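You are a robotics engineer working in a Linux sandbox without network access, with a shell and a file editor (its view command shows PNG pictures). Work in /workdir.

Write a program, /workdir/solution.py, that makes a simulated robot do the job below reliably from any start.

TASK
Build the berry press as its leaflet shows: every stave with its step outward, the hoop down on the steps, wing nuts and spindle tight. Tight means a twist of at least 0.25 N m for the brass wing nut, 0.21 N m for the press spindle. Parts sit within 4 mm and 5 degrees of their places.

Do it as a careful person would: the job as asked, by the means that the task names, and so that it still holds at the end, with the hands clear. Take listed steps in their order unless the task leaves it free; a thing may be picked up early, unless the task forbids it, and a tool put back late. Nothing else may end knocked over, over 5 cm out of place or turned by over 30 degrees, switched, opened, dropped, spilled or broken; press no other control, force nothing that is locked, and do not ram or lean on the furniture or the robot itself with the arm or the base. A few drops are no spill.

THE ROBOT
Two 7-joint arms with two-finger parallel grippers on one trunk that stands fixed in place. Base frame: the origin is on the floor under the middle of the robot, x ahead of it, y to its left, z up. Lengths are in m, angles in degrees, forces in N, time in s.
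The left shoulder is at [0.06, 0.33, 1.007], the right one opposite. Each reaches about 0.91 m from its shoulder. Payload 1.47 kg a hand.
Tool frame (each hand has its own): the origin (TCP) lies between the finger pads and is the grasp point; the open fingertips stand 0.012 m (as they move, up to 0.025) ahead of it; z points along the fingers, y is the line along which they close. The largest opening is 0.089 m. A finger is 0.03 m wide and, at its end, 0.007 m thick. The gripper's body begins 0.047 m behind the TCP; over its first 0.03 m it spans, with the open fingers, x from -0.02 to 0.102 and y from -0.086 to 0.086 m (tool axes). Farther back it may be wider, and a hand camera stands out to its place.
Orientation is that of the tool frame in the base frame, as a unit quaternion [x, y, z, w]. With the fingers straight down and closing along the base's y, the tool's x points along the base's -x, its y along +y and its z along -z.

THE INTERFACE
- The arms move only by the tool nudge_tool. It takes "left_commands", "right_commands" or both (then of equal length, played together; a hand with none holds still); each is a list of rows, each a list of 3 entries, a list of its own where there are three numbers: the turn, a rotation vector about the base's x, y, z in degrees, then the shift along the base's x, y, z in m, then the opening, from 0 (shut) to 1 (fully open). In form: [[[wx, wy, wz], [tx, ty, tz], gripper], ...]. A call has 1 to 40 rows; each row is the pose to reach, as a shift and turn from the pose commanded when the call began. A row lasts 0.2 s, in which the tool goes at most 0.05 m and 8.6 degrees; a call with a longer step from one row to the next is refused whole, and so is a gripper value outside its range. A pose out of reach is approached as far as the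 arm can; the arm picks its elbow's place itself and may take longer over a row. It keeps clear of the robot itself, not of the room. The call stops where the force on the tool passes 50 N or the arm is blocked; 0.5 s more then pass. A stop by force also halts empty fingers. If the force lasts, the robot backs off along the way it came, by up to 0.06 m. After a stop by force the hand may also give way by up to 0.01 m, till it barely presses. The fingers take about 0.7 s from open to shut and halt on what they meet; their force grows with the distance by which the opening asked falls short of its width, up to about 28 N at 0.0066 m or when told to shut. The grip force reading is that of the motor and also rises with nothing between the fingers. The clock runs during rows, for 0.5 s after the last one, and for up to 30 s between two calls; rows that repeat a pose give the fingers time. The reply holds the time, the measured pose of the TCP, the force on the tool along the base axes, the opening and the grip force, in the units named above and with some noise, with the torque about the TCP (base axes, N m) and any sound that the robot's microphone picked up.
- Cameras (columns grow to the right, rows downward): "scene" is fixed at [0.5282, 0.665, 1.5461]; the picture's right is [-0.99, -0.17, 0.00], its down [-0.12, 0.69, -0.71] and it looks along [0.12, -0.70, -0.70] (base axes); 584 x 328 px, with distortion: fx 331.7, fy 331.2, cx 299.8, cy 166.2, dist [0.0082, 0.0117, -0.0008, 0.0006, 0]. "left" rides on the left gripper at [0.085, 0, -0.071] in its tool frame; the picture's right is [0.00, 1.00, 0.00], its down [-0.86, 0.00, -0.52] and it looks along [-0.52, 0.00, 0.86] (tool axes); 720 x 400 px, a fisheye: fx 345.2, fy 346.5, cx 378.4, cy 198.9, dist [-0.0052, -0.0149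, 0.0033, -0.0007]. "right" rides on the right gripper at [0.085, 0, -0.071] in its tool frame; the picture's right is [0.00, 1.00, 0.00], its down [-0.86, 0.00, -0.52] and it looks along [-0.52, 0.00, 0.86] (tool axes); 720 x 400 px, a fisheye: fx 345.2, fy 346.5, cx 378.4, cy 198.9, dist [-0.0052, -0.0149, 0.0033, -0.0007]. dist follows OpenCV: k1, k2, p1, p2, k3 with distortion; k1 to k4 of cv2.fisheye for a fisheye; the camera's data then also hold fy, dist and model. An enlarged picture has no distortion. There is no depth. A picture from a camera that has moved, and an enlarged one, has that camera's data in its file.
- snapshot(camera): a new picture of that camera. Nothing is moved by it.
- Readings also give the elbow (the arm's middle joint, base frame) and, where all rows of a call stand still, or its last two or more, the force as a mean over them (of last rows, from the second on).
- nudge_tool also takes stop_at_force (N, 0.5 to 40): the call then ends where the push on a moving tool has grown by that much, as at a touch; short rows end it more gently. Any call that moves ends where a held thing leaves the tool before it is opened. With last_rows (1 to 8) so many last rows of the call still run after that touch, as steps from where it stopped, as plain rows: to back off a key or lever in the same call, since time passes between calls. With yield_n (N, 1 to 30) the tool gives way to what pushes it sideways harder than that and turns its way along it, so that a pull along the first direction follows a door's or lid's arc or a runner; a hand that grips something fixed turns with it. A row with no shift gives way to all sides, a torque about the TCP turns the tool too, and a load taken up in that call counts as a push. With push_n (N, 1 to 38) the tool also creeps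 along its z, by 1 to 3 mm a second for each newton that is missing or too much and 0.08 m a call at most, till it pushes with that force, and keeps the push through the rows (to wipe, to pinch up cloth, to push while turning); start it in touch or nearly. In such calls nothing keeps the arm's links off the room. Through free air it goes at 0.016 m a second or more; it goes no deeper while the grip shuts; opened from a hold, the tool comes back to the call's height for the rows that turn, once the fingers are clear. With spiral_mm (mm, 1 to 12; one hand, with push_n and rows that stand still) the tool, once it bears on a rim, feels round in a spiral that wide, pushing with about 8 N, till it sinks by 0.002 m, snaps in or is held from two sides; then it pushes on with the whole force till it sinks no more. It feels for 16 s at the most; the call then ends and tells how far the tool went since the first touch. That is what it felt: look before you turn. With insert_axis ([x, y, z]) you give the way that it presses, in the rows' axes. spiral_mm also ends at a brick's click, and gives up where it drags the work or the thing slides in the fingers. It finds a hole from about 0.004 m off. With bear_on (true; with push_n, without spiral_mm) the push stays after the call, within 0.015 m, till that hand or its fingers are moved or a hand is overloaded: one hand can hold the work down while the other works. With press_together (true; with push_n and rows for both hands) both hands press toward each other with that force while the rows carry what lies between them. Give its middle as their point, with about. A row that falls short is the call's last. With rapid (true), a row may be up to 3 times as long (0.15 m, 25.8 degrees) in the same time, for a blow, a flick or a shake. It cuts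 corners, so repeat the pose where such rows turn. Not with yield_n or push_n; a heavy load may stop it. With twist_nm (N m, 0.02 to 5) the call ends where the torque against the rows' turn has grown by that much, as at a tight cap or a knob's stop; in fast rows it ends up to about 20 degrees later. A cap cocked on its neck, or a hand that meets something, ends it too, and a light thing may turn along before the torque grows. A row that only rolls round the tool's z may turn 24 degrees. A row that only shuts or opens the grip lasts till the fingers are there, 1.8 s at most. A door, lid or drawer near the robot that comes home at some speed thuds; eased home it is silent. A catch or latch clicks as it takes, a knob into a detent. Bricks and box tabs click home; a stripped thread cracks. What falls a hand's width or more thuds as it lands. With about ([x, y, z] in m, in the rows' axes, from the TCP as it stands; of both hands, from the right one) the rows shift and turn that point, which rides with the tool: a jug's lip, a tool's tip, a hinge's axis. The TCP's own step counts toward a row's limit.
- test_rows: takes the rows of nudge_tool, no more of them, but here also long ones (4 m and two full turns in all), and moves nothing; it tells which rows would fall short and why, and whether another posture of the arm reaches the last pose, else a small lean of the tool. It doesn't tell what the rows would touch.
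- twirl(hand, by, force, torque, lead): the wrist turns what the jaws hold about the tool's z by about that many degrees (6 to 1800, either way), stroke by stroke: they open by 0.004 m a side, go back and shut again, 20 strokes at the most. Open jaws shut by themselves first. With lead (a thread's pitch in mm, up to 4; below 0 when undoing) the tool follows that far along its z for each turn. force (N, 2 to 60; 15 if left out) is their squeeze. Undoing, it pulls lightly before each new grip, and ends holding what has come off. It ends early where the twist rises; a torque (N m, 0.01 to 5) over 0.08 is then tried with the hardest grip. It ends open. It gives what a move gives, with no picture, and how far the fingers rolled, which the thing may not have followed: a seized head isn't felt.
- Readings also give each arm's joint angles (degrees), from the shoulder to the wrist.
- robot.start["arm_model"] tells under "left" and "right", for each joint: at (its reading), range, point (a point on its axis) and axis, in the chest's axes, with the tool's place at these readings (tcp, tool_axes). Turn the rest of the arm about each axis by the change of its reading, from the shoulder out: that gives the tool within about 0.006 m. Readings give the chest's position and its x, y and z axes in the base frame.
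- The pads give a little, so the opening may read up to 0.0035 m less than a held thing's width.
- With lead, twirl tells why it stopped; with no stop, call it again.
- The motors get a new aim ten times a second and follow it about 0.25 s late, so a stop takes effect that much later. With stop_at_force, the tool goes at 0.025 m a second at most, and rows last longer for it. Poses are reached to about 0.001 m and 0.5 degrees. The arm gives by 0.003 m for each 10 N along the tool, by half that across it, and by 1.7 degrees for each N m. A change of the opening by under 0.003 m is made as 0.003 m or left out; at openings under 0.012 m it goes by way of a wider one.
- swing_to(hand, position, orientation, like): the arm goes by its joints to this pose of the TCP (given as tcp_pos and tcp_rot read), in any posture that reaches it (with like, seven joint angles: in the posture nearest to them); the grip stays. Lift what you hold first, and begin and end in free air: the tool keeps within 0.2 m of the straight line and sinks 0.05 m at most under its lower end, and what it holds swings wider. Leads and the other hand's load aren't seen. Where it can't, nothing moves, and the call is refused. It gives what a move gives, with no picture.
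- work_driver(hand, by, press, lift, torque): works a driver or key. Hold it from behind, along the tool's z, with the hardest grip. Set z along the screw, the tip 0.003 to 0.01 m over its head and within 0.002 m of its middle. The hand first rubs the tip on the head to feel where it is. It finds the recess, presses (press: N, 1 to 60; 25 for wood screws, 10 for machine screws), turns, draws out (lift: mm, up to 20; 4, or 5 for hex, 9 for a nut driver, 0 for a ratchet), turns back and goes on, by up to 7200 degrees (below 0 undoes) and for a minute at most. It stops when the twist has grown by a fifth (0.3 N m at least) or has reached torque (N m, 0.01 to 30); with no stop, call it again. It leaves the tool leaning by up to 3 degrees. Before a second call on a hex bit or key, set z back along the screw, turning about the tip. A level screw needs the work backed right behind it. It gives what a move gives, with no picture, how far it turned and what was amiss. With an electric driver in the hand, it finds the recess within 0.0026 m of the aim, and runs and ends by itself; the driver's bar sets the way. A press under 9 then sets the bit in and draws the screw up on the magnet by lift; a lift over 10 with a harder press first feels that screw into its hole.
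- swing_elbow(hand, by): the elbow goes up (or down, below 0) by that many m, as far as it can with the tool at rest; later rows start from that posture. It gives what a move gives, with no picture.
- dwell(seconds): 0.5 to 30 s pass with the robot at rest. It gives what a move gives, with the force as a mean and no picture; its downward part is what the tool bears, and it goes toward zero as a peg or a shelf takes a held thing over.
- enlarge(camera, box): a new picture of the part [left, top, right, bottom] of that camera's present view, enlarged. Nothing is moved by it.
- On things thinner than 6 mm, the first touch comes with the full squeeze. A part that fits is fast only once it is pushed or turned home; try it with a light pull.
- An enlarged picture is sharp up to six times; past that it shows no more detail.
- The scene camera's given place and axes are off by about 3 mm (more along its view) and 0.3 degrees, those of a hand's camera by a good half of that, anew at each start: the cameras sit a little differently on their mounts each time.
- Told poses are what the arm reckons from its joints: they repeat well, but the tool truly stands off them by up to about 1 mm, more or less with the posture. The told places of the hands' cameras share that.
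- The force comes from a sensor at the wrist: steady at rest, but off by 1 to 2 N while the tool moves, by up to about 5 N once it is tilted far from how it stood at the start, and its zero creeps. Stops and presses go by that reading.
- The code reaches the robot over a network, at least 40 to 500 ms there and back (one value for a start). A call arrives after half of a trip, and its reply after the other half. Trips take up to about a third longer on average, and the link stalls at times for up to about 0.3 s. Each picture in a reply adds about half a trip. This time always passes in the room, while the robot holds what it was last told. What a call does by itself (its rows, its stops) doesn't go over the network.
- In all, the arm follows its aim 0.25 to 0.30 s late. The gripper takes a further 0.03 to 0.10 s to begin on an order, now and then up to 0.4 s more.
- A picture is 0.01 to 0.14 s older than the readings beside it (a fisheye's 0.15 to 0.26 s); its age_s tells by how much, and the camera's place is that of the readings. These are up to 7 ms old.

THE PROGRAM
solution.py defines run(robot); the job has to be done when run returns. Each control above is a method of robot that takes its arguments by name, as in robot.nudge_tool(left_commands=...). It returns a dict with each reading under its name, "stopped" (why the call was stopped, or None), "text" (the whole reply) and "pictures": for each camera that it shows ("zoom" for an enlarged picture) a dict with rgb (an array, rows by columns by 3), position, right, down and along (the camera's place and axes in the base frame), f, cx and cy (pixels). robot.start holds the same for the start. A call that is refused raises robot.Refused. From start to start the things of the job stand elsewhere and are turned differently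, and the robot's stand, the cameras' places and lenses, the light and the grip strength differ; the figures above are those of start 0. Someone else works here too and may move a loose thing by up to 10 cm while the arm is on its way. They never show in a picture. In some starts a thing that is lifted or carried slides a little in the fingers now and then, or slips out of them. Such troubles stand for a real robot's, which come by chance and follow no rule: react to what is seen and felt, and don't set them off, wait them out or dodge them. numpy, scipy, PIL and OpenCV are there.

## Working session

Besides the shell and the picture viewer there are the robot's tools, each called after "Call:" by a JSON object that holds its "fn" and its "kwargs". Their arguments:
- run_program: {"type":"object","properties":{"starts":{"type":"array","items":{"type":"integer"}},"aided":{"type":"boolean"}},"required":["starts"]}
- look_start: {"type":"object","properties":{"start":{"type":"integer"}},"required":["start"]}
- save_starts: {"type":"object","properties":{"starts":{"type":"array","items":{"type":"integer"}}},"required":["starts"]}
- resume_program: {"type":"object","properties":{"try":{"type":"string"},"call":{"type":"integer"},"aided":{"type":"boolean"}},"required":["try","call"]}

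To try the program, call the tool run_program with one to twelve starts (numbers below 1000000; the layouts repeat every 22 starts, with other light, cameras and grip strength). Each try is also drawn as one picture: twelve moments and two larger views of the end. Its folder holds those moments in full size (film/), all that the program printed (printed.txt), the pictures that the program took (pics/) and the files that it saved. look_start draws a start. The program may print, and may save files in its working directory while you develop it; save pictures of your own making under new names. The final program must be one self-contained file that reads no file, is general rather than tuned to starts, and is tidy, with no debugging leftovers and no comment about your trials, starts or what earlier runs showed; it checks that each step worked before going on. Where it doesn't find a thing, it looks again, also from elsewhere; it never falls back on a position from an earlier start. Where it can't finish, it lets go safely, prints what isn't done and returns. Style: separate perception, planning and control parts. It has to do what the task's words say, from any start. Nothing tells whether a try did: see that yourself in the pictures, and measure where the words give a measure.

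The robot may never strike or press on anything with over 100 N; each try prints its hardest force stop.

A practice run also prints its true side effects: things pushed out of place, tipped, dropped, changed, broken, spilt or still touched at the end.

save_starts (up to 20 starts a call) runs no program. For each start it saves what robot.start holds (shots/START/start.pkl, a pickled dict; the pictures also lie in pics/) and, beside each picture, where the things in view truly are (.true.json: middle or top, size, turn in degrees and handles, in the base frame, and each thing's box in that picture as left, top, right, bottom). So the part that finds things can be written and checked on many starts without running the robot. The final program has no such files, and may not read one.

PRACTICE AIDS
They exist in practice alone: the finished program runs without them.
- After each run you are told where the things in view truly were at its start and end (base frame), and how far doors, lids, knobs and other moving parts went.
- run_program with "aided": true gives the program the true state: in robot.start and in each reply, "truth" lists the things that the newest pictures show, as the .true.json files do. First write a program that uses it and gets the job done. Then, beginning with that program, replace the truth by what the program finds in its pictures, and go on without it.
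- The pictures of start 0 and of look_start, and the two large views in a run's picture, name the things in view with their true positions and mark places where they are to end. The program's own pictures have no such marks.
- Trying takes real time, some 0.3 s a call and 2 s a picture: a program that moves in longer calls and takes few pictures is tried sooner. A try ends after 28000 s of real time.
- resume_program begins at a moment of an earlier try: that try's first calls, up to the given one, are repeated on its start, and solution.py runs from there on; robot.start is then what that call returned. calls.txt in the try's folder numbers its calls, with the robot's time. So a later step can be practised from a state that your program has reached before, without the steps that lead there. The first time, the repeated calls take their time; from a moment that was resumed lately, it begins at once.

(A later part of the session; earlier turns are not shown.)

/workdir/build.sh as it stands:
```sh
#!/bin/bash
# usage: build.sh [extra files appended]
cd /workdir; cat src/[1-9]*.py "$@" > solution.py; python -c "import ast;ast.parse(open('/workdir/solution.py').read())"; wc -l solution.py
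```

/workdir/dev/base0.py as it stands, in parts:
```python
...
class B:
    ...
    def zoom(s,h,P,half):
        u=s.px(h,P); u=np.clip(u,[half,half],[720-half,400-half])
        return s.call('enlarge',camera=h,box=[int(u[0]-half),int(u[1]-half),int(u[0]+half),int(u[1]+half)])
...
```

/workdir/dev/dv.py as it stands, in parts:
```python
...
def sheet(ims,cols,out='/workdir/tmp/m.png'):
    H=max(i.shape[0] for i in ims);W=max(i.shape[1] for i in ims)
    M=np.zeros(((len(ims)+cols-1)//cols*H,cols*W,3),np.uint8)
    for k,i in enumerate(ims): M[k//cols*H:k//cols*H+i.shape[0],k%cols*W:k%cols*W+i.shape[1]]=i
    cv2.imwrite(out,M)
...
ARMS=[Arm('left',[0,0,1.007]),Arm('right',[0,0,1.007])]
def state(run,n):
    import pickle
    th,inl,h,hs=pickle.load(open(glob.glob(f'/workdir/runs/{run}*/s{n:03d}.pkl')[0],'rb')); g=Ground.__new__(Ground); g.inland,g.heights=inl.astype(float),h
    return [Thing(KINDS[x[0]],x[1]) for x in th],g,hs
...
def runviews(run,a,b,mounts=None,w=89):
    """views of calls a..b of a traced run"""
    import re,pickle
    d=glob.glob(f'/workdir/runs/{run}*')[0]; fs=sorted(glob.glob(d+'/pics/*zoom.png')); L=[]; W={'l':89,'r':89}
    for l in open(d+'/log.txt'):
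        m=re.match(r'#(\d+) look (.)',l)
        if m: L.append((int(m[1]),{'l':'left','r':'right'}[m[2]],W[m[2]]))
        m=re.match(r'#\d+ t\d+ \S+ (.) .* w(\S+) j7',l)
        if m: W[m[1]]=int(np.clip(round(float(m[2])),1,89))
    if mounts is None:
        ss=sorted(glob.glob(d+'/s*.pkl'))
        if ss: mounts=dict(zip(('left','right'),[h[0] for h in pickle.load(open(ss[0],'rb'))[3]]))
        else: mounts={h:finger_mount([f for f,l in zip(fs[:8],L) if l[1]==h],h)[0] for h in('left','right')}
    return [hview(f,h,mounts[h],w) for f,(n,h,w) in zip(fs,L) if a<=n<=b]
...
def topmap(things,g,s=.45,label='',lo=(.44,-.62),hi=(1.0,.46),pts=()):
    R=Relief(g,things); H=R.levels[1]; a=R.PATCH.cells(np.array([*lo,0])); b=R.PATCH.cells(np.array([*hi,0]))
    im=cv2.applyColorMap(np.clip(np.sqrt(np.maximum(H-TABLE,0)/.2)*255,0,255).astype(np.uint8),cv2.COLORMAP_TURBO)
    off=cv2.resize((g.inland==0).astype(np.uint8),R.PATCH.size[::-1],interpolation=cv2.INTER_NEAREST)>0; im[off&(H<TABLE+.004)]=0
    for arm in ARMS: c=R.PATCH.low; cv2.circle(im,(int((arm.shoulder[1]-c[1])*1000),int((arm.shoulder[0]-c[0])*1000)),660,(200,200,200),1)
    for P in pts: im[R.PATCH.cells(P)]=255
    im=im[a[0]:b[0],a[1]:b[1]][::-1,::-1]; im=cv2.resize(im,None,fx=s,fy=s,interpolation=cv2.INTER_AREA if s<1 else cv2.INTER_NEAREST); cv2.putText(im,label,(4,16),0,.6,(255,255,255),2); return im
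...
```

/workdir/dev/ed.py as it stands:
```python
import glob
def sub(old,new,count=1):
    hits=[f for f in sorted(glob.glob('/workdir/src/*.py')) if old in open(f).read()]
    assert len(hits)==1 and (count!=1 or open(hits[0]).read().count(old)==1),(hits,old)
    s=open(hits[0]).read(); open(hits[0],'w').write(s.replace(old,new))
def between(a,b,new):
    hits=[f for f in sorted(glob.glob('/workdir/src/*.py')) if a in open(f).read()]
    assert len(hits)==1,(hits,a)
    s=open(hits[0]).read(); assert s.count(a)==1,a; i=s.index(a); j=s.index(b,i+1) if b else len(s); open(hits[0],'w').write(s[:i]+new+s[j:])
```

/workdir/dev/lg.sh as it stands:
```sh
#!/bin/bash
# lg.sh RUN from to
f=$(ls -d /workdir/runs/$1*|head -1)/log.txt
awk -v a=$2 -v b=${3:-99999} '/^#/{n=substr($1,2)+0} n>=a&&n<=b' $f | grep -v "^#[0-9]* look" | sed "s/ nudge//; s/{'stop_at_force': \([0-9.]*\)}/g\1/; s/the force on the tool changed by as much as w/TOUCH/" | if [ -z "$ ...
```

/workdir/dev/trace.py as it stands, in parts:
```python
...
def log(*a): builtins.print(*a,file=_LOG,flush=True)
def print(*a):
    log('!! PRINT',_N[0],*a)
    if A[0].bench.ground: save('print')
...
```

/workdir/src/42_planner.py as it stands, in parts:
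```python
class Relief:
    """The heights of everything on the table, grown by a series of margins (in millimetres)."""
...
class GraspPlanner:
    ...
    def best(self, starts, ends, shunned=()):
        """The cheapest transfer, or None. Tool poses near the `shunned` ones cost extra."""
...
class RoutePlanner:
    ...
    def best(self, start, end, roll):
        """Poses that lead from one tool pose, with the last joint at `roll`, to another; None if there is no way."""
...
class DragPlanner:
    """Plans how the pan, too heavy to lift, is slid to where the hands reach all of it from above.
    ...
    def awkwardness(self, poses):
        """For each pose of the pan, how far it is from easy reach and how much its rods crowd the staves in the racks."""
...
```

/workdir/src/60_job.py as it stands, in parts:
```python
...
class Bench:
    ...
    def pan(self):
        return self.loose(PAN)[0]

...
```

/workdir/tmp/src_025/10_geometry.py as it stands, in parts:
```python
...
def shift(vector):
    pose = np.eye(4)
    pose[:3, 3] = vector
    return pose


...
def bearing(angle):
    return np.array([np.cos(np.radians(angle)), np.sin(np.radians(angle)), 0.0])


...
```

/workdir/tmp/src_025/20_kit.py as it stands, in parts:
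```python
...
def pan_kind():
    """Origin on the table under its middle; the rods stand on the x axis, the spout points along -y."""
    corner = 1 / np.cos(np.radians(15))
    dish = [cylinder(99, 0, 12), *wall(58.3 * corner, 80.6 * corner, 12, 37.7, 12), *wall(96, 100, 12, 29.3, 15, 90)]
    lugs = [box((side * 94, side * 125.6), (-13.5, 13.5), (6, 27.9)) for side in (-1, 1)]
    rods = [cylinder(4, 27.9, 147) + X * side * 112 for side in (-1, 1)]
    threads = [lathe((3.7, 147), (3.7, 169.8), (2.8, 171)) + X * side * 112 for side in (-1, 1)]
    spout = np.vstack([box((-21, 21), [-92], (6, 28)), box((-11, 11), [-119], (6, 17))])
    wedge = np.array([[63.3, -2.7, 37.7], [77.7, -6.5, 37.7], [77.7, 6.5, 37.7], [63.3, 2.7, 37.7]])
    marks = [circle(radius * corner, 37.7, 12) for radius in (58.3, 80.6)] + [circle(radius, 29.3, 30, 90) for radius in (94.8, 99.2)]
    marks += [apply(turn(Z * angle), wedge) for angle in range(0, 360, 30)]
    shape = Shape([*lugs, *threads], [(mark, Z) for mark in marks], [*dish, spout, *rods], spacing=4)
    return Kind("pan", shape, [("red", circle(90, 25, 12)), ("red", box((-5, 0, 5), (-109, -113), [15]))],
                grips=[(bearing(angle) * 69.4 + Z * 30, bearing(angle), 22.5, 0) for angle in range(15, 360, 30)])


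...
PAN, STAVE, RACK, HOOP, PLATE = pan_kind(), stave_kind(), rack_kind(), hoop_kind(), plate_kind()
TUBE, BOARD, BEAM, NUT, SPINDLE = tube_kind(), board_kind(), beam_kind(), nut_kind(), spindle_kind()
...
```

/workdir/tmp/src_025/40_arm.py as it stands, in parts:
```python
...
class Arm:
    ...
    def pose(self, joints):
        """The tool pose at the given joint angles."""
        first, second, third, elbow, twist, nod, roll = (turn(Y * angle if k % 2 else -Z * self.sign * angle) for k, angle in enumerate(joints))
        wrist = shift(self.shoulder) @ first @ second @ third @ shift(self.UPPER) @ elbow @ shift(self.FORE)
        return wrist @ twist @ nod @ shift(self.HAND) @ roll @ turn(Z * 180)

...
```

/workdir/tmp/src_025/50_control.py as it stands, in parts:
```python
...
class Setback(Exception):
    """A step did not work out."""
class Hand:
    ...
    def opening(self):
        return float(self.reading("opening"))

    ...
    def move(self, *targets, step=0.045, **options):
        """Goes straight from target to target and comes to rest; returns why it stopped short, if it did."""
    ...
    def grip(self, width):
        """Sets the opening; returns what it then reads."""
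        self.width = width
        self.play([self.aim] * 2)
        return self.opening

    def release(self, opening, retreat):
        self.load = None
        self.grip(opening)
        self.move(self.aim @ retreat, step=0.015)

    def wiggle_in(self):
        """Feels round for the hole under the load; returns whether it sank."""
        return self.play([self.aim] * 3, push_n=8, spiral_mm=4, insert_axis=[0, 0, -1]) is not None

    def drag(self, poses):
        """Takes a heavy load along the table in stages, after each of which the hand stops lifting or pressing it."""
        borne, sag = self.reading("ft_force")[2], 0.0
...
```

View /workdir/tmp/m.png

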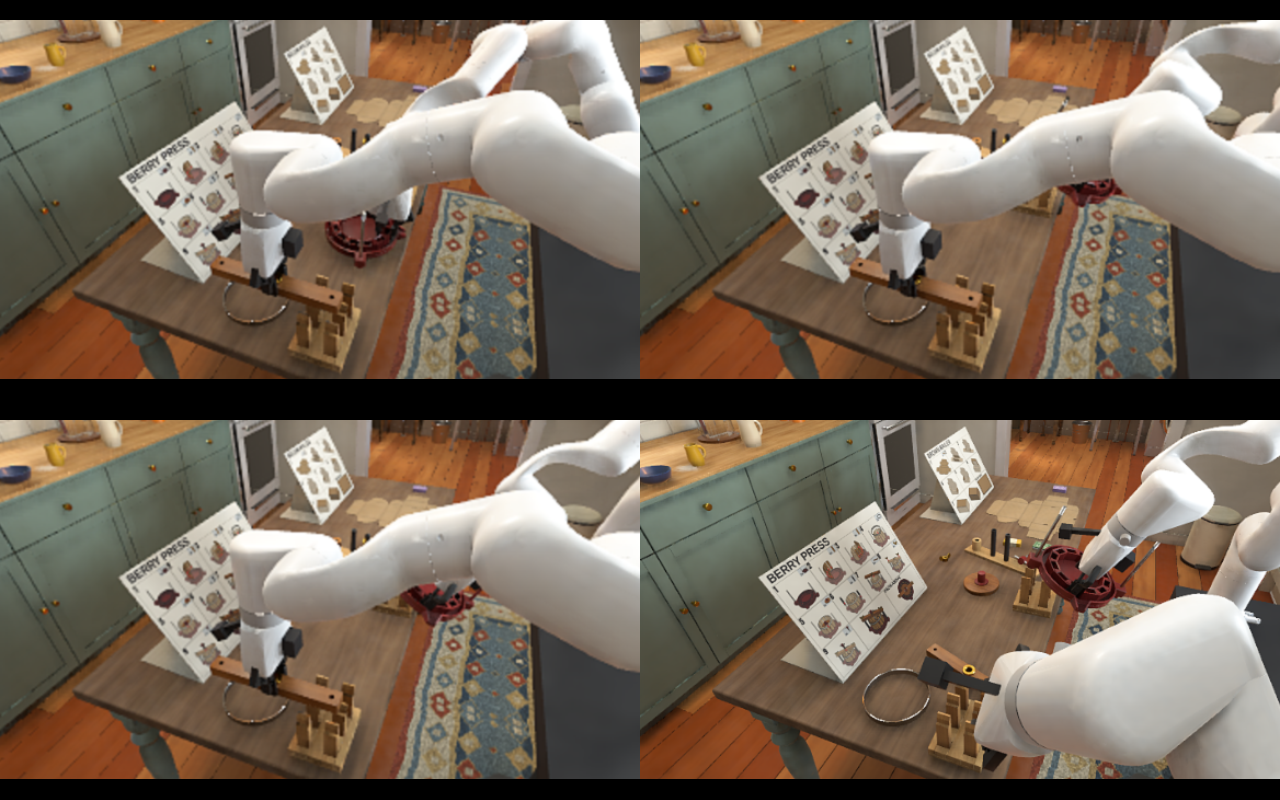

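```bash
cd /workdir && grep -E "SAVE|TRACK.*\*" runs/025_start86/log.txt | cut -c1-120; dev/lg.sh 025_start86 28 48 | cut -c1-140
```

```text
== SAVE 20 survey real 376 cpu 79
== SAVE 27 lift_beam  real 441 cpu 81
    TRACK pan * (647.9 39.9 740.6 y-63.2 t0.1) moved 0.1 2.5 -2.3 like 0.85 TRUTH d 0.4 0.8 1.1 dyaw -0.2 tilt 0
== SAVE 46 draw_pan_near  real 569 cpu 87
== SAVE 53 lay_beam_aside  real 612 cpu 88
== SAVE 68 install stave 1 real 662 cpu 90
== SAVE 84 install stave 2 real 724 cpu 93
== SAVE 100 install stave 3 real 798 cpu 96
== SAVE 117 install stave 6 real 900 cpu 102
== SAVE 134 install stave 4 real 976 cpu 104
== SAVE 151 install stave 5 real 1076 cpu 110
== SAVE 166 install stave 11 real 1134 cpu 113
    TRACK stave * (660.6 290.5 740.5 y80.7 t0.2) moved 0.2 1.1 0.2 like 0.88 TRUTH d 0.4 1.5 0.0 dyaw 0.7 tilt 0
    TRACK stave * (660.5 251.6 740.2 y0.4 t0.3) moved 0.2 1.0 0.1 like 0.91 TRUTH d 0.5 1.3 -0.3 dyaw -0.6 tilt 0
    TRACK stave * (661.0 292.0 745.4 y81.3 t0.2) moved 0.5 2.4 -0.2 like 0.57 TRUTH d 0.9 0.8 4.9 dyaw 1.3 tilt 0
    TRACK stave * (661.4 250.7 741.2 y-0.4 t0.2) moved 1.2 0.3 -0.3 like 0.93 TRUTH d 0.5 0.6 0.7 dyaw -0.4 tilt 0
    TRACK stave * (661.5 290.2 740.7 y81.2 t0.3) moved 0.9 0.7 -0.0 like 0.85 TRUTH d 0.2 1.2 0.2 dyaw 1.2 tilt 0
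    TRACK stave * (661.5 250.6 740.6 y-0.2 t0.2) moved 1.5 0.4 0.0 like 0.92 TRUTH d 0.7 1.5 0.1 dyaw -0.2 tilt 0
    TRACK stave * (660.9 291.6 740.4 y80.9 t0.2) moved 0.0 0.9 0.4 like 0.82 TRUTH d 0.8 1.4 -0.1 dyaw 0.9 tilt 0
    TRACK stave * (661.7 250.2 740.3 y0.3 t0.1) moved 1.3 0.3 -0.0 like 0.92 TRUTH d 0.8 1.1 -0.2 dyaw 0.3 tilt 0
    TRACK stave * (659.1 291.7 740.9 y80.1 t0.4) moved -1.0 1.9 0.2 like 0.86 TRUTH d 0.5 0.9 0.4 dyaw 0.1 tilt 0
    TRACK stave * (660.3 251.1 740.8 y0.4 t0.1) moved 0.2 0.7 -0.1 like 0.91 TRUTH d 0.2 1.1 0.3 dyaw 0.4 tilt 0
    TRACK stave * (661.0 291.1 740.7 y79.4 t0.1) moved 0.7 1.1 0.3 like 0.79 TRUTH d 0.9 1.1 0.2 dyaw -0.6 tilt 0
    TRACK stave * (661.1 251.2 740.4 y0.3 t0.3) moved 0.5 1.4 0.1 like 0.91 TRUTH d 1.0 0.9 -0.1 dyaw -0.7 tilt 0
    TRACK stave * (660.8 290.5 744.0 y81.0 t0.3) moved 0.3 0.4 -0.4 like 0.80 TRUTH d 0.6 0.7 3.5 dyaw 1.0 tilt 0
    TRACK stave * (659.6 251.8 744.3 y0.2 t0.5) moved -0.0 0.7 -0.2 like 0.85 TRUTH d 0.7 0.4 3.8 dyaw 0.2 tilt 0
#28 t87 r 28  (716.5 104.5 852.0 y78.3 t30.2) F 0.4 -0.1 -0.3 w60.1 j7 -52  
    refit pan (786.5 96.0 741.0 y-87.1 t0.2) moved 0.6 -1.0 1.0 rot 0.0 -0.0 -0.2 score 0.90  TRUTH d 1.8 0.3 1.5 dyaw -0.1 tilt 0
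#30 t88 r 2  (716.9 103.7 853.4 y78.3 t30.2) F 0.1 0.1 -0.2 w30.0 j7 -52  
#31 t92 r 14 g7 (717.3 103.5 793.3 y78.3 t30.2) F 0.2 0.3 -0.5 w30.0 j7 -54  
#32 t93 r 2  (715.9 104.1 793.2 y78.1 t30.2) F -3.0 -0.3 0.6 w21.5 j7 -54  
#33 t94 r 3  (713.9 101.5 793.1 y79.2 t30.6) F 8.8 7.0 -0.7 w21.5 j7 -56 e 3.9 1.2 0.8 
#34 t96 r 4  (706.7 94.9 793.2 y81.7 t30.3) F 14.2 6.4 -0.6 w21.5 j7 -58 e 3.2 -1.1 1.7 
#35 t97 r 4  (698.9 90.0 793.7 y83.2 t29.9) F 15.2 5.3 -0.3 w21.5 j7 -60 e 1.9 -1.7 2.2 
#36 t99 r 5  (685.8 83.3 794.2 y84.9 t30.0) F 17.7 6.1 0.0 w21.5 j7 -61 e 1.8 0.2 2.5 
#37 t102 r 9  (660.4 67.6 795.4 y90.1 t30.3) F 18.4 7.6 2.9 w21.5 j7 -67 e 2.5 1.7 3.5 
#38 t105 r 14  (619.9 41.9 796.0 y96.2 t30.1) F 19.0 8.9 5.9 w21.5 j7 -74 e 1.2 1.7 2.4 
#39 t108 r 13  (580.7 16.1 795.8 y101.9 t29.6) F 19.7 9.7 8.3 w21.5 j7 -79 e 1.4 1.5 0.4 
#40 t110 r 6 {'yield_n': 2} (581.1 16.3 795.7 y101.8 t29.5) F 4.5 0.9 0.1 w21.5 j7 -79  
#41 t112 r 2  (577.5 16.9 793.6 y102.0 t29.4) F 1.8 -0.1 -0.9 w29.3 j7 -79 e -3.6 0.6 -2.1 SHORT J -9 48 43 98 -2 38 -79 
#42 t113 r 5  (578.3 17.6 853.6 y101.9 t29.4) F 0.1 0.0 -0.8 w29.6 j7 -78  
#43 t119 r 26  (519.9 92.9 1051.3 y-0.2 t40.1) F 0.0 -0.2 -1.0 w88.9 j7 78  
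#45 t122 r 10  (626.3 -36.6 1054.4 y-0.0 t32.9) F 0.3 0.3 -0.7 w88.9 j7 49  
    TRACK pan * (647.9 39.9 740.6 y-63.2 t0.1) moved 0.1 2.5 -2.3 like 0.85 TRUTH d 0.4 0.8 1.1 dyaw -0.2 tilt 0
== SAVE 46 draw_pan_near  real 569 cpu 87
#47 t131 r 16  (500.3 -419.7 1060.0 y-13.0 t38.4) F 0.2 -0.2 -1.3 w88.9 j7 -33  
#48 t134 l 10  (681.1 209.6 793.7 y-0.2 t0.2) F -0.3 -0.1 -1.9 w32.0 j7 4  
```

```bash
cd /workdir && cat src/40_arm.py | sed -n 1,111p; cat > tmp/d86.py <<'E'
exec(open('dev/dv.py').read())
ims=[]
for n in (27,46,166):
    th,g,hs=state('025_start86',n); ims.append(topmap(th,g,.62,str(n)))
sheet(ims,3)
th,g,hs=state('025_start86',46); pan=th[0]; beam=[t for t in th if t.kind is BEAM][0]
R=Relief(g,[t for t in th if t not in(pan,beam)]); D=DragPlanner(R,ARMS,pan,[t for t in th if t.kind is STAVE])
print(D.awkwardness(pan.pose[None]),[D.awkwardness((shift([-d,0,0])@pan.pose)[None]).round(2) for d in (.02,.04,.05)], D.best(ARMS[1]) is not None)
E
OMP_NUM_THREADS=1 python tmp/d86.py
```

```text
# ======================================================================================================================
# Planning
# ======================================================================================================================

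def turns(axis, angles):
    """Rotation matrices about one axis."""
    return Rotation.from_rotvec(np.outer(angles, axis), degrees=True).as_matrix()


def tool_pose(position, yaw=0.0, tilt=0.0):
    """Fingers down and the camera toward the given bearing; a tilt swings the fingers that way, too."""
    return shift(position) @ turn(Z * yaw) @ turn(-Y * tilt) @ turn(X * 180)


class Posture:
    def __init__(self, joints, strain, elbow, wrist):
        self.joints, self.strain, self.elbow, self.wrist = joints, strain, elbow, wrist


class Arm:
    """The kinematics of one arm."""

    UPPER = np.array([0.0525, 0, 0.293])
    FORE = np.array([-0.0775, 0, 0.3425])
    HAND = np.array([-0.076, 0, 0.2468])
    ROLLS = np.arange(-168.0, 169, 4)
    UNROLL = turns(Z, -ROLLS - 180)
    STRAIGHT = 22.9
    LEAST_BEND = 17

    def __init__(self, side, chest):
        self.sign = 1 if side == "left" else -1
        self.shoulder = np.asarray(chest) + [0.06, 0.33 * self.sign, 0]

    def pose(self, joints):
        """The tool pose at the given joint angles."""
        first, second, third, elbow, twist, nod, roll = (turn(Y * angle if k % 2 else -Z * self.sign * angle) for k, angle in enumerate(joints))
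        wrist = shift(self.shoulder) @ first @ second @ third @ shift(self.UPPER) @ elbow @ shift(self.FORE)
        return wrist @ twist @ nod @ shift(self.HAND) @ roll @ turn(Z * 180)

    def posture(self, pose, roll=None):
        """The easiest elbow-up posture for a tool pose, if need be with the last joint near `roll`; None if out of reach."""
        hands = pose[:3, :3] @ self.UNROLL
        reach = pose[:3, 3] - hands @ self.HAND - self.shoulder
        length, toward = norm(reach, axis=1), unit(reach)
        upper, fore = norm(self.UPPER), norm(self.FORE)
        bend = np.degrees(np.arccos(np.clip((length ** 2 - upper ** 2 - fore ** 2) / (2 * upper * fore), -1, 1)))
        if bend.max() < self.LEAST_BEND:
            return None
        unbend = turns(Y, -bend - self.STRAIGHT)
        sine, _, cosine = unit(unbend @ self.UPPER + self.FORE).T
        hinge = hands[:, :, 1]
        along = (hinge * toward).sum(1)
        across = unit(hinge - along[:, None] * toward)
        share = -cosine * along / (np.abs(sine) * np.sqrt(1 - along ** 2) + 1e-9)
        possible = (np.abs(share) < 1) & (bend > self.LEAST_BEND) & (bend < 145)
        if roll is not None:
            possible &= np.abs(-self.sign * self.ROLLS - roll) < 70
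        best = None
        for branch in (-1, 1):
            swivel = share[:, None] * across + branch * np.sqrt(np.abs(1 - share ** 2))[:, None] * np.cross(toward, across)
            forearm = cosine[:, None] * toward + np.abs(sine)[:, None] * swivel
            under = (toward - cosine[:, None] * forearm) / sine[:, None]
            elbow_axis = np.cross(forearm, under)
            twist = np.degrees(np.arctan2(-(hinge * under).sum(1), (hinge * elbow_axis).sum(1)))
            nod = np.degrees(np.arctan2(-(hands[:, :, 0] * forearm).sum(1), (hands[:, :, 2] * forearm).sum(1)))
            lean = np.degrees(np.arccos(np.clip((elbow_axis * unit(np.cross(Z, toward))).sum(1), -1, 1)))
            strain = ((lean / 50) ** 2 + (twist / 90) ** 2 + (self.ROLLS / 150) ** 4 + (20 / (bend + 1e-6)) ** 3
                      + (twist / 45) ** 2 * np.exp(-(nod / 20) ** 2) + 3 * ramp(nod, 25, 0))
            strain[~possible | (lean > 75) | (np.abs(twist) > 140) | (nod < -85) | (nod > 160)] = np.inf
            k = strain.argmin()
            if strain[k] < (best.strain if best else np.inf):
                upper_arm = np.column_stack([under[k], elbow_axis[k], forearm[k]]) @ unbend[k]
                joints = np.array([*self._shoulder_angles(upper_arm), bend[k] + self.STRAIGHT, twist[k], nod[k], self.ROLLS[k]])
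                joints[::2] *= -self.sign
                best = Posture(joints, strain[k], self.shoulder + upper_arm @ self.UPPER, self.shoulder + reach[k])
        return best

    def inward(self, pose):
        return unit((self.shoulder + 0.4 * X - pose[:3, 3]) * [1, 1, 0])

    def reaches(self, pose):
        return bool(self.posture(pose) or self.posture(shift(self.inward(pose) * 4 * MM) @ pose))

    def within_reach(self, pose):
        """The pose, drawn in toward the shoulder as far as it takes to reach it."""
        return next(filter(self.posture, (shift(self.inward(pose) * pull) @ pose for pull in np.arange(0, 0.3, 0.004))), pose)

    def leaned_into_reach(self, pose, depth, most=20):
        """The pose, leaned toward the shoulder about a point `depth` under it as far as it takes to reach it."""
        pivot, axis = shift(pose[:3, 3] - Z * depth), np.cross(Z, unit((self.shoulder - pose[:3, 3]) * [1, 1, 0]))
        return next(filter(self.posture, (pivot @ turn(axis * lean) @ inverse(pivot) @ pose for lean in np.arange(0, most, 0.7))), pose)

    @staticmethod
    def _shoulder_angles(upper_arm):
        first, third = heading(upper_arm[:, 2]), heading(upper_arm[2] * [-1, 1, 0])
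        second = angle_between(upper_arm[:, 2], Z)
        if abs(first) + abs(third) > 180:
            return wrapped(first + 180), -second, wrapped(third + 180)
        return first, second, third


def easiest(arms, poses):
    """The arm, and the one of the tool poses, at which there is the least strain."""
    def strain(choice):
        postures = [choice[0].posture(lifted(choice[1], height)) for height in (0, 0.05)]
        return sum(posture.strain if posture else 100 for posture in postures)

    return min(itertools.product(arms, poses), key=strain)


[18.57309907] [array([5.47]), array([2.46]), array([68.51])] False
```

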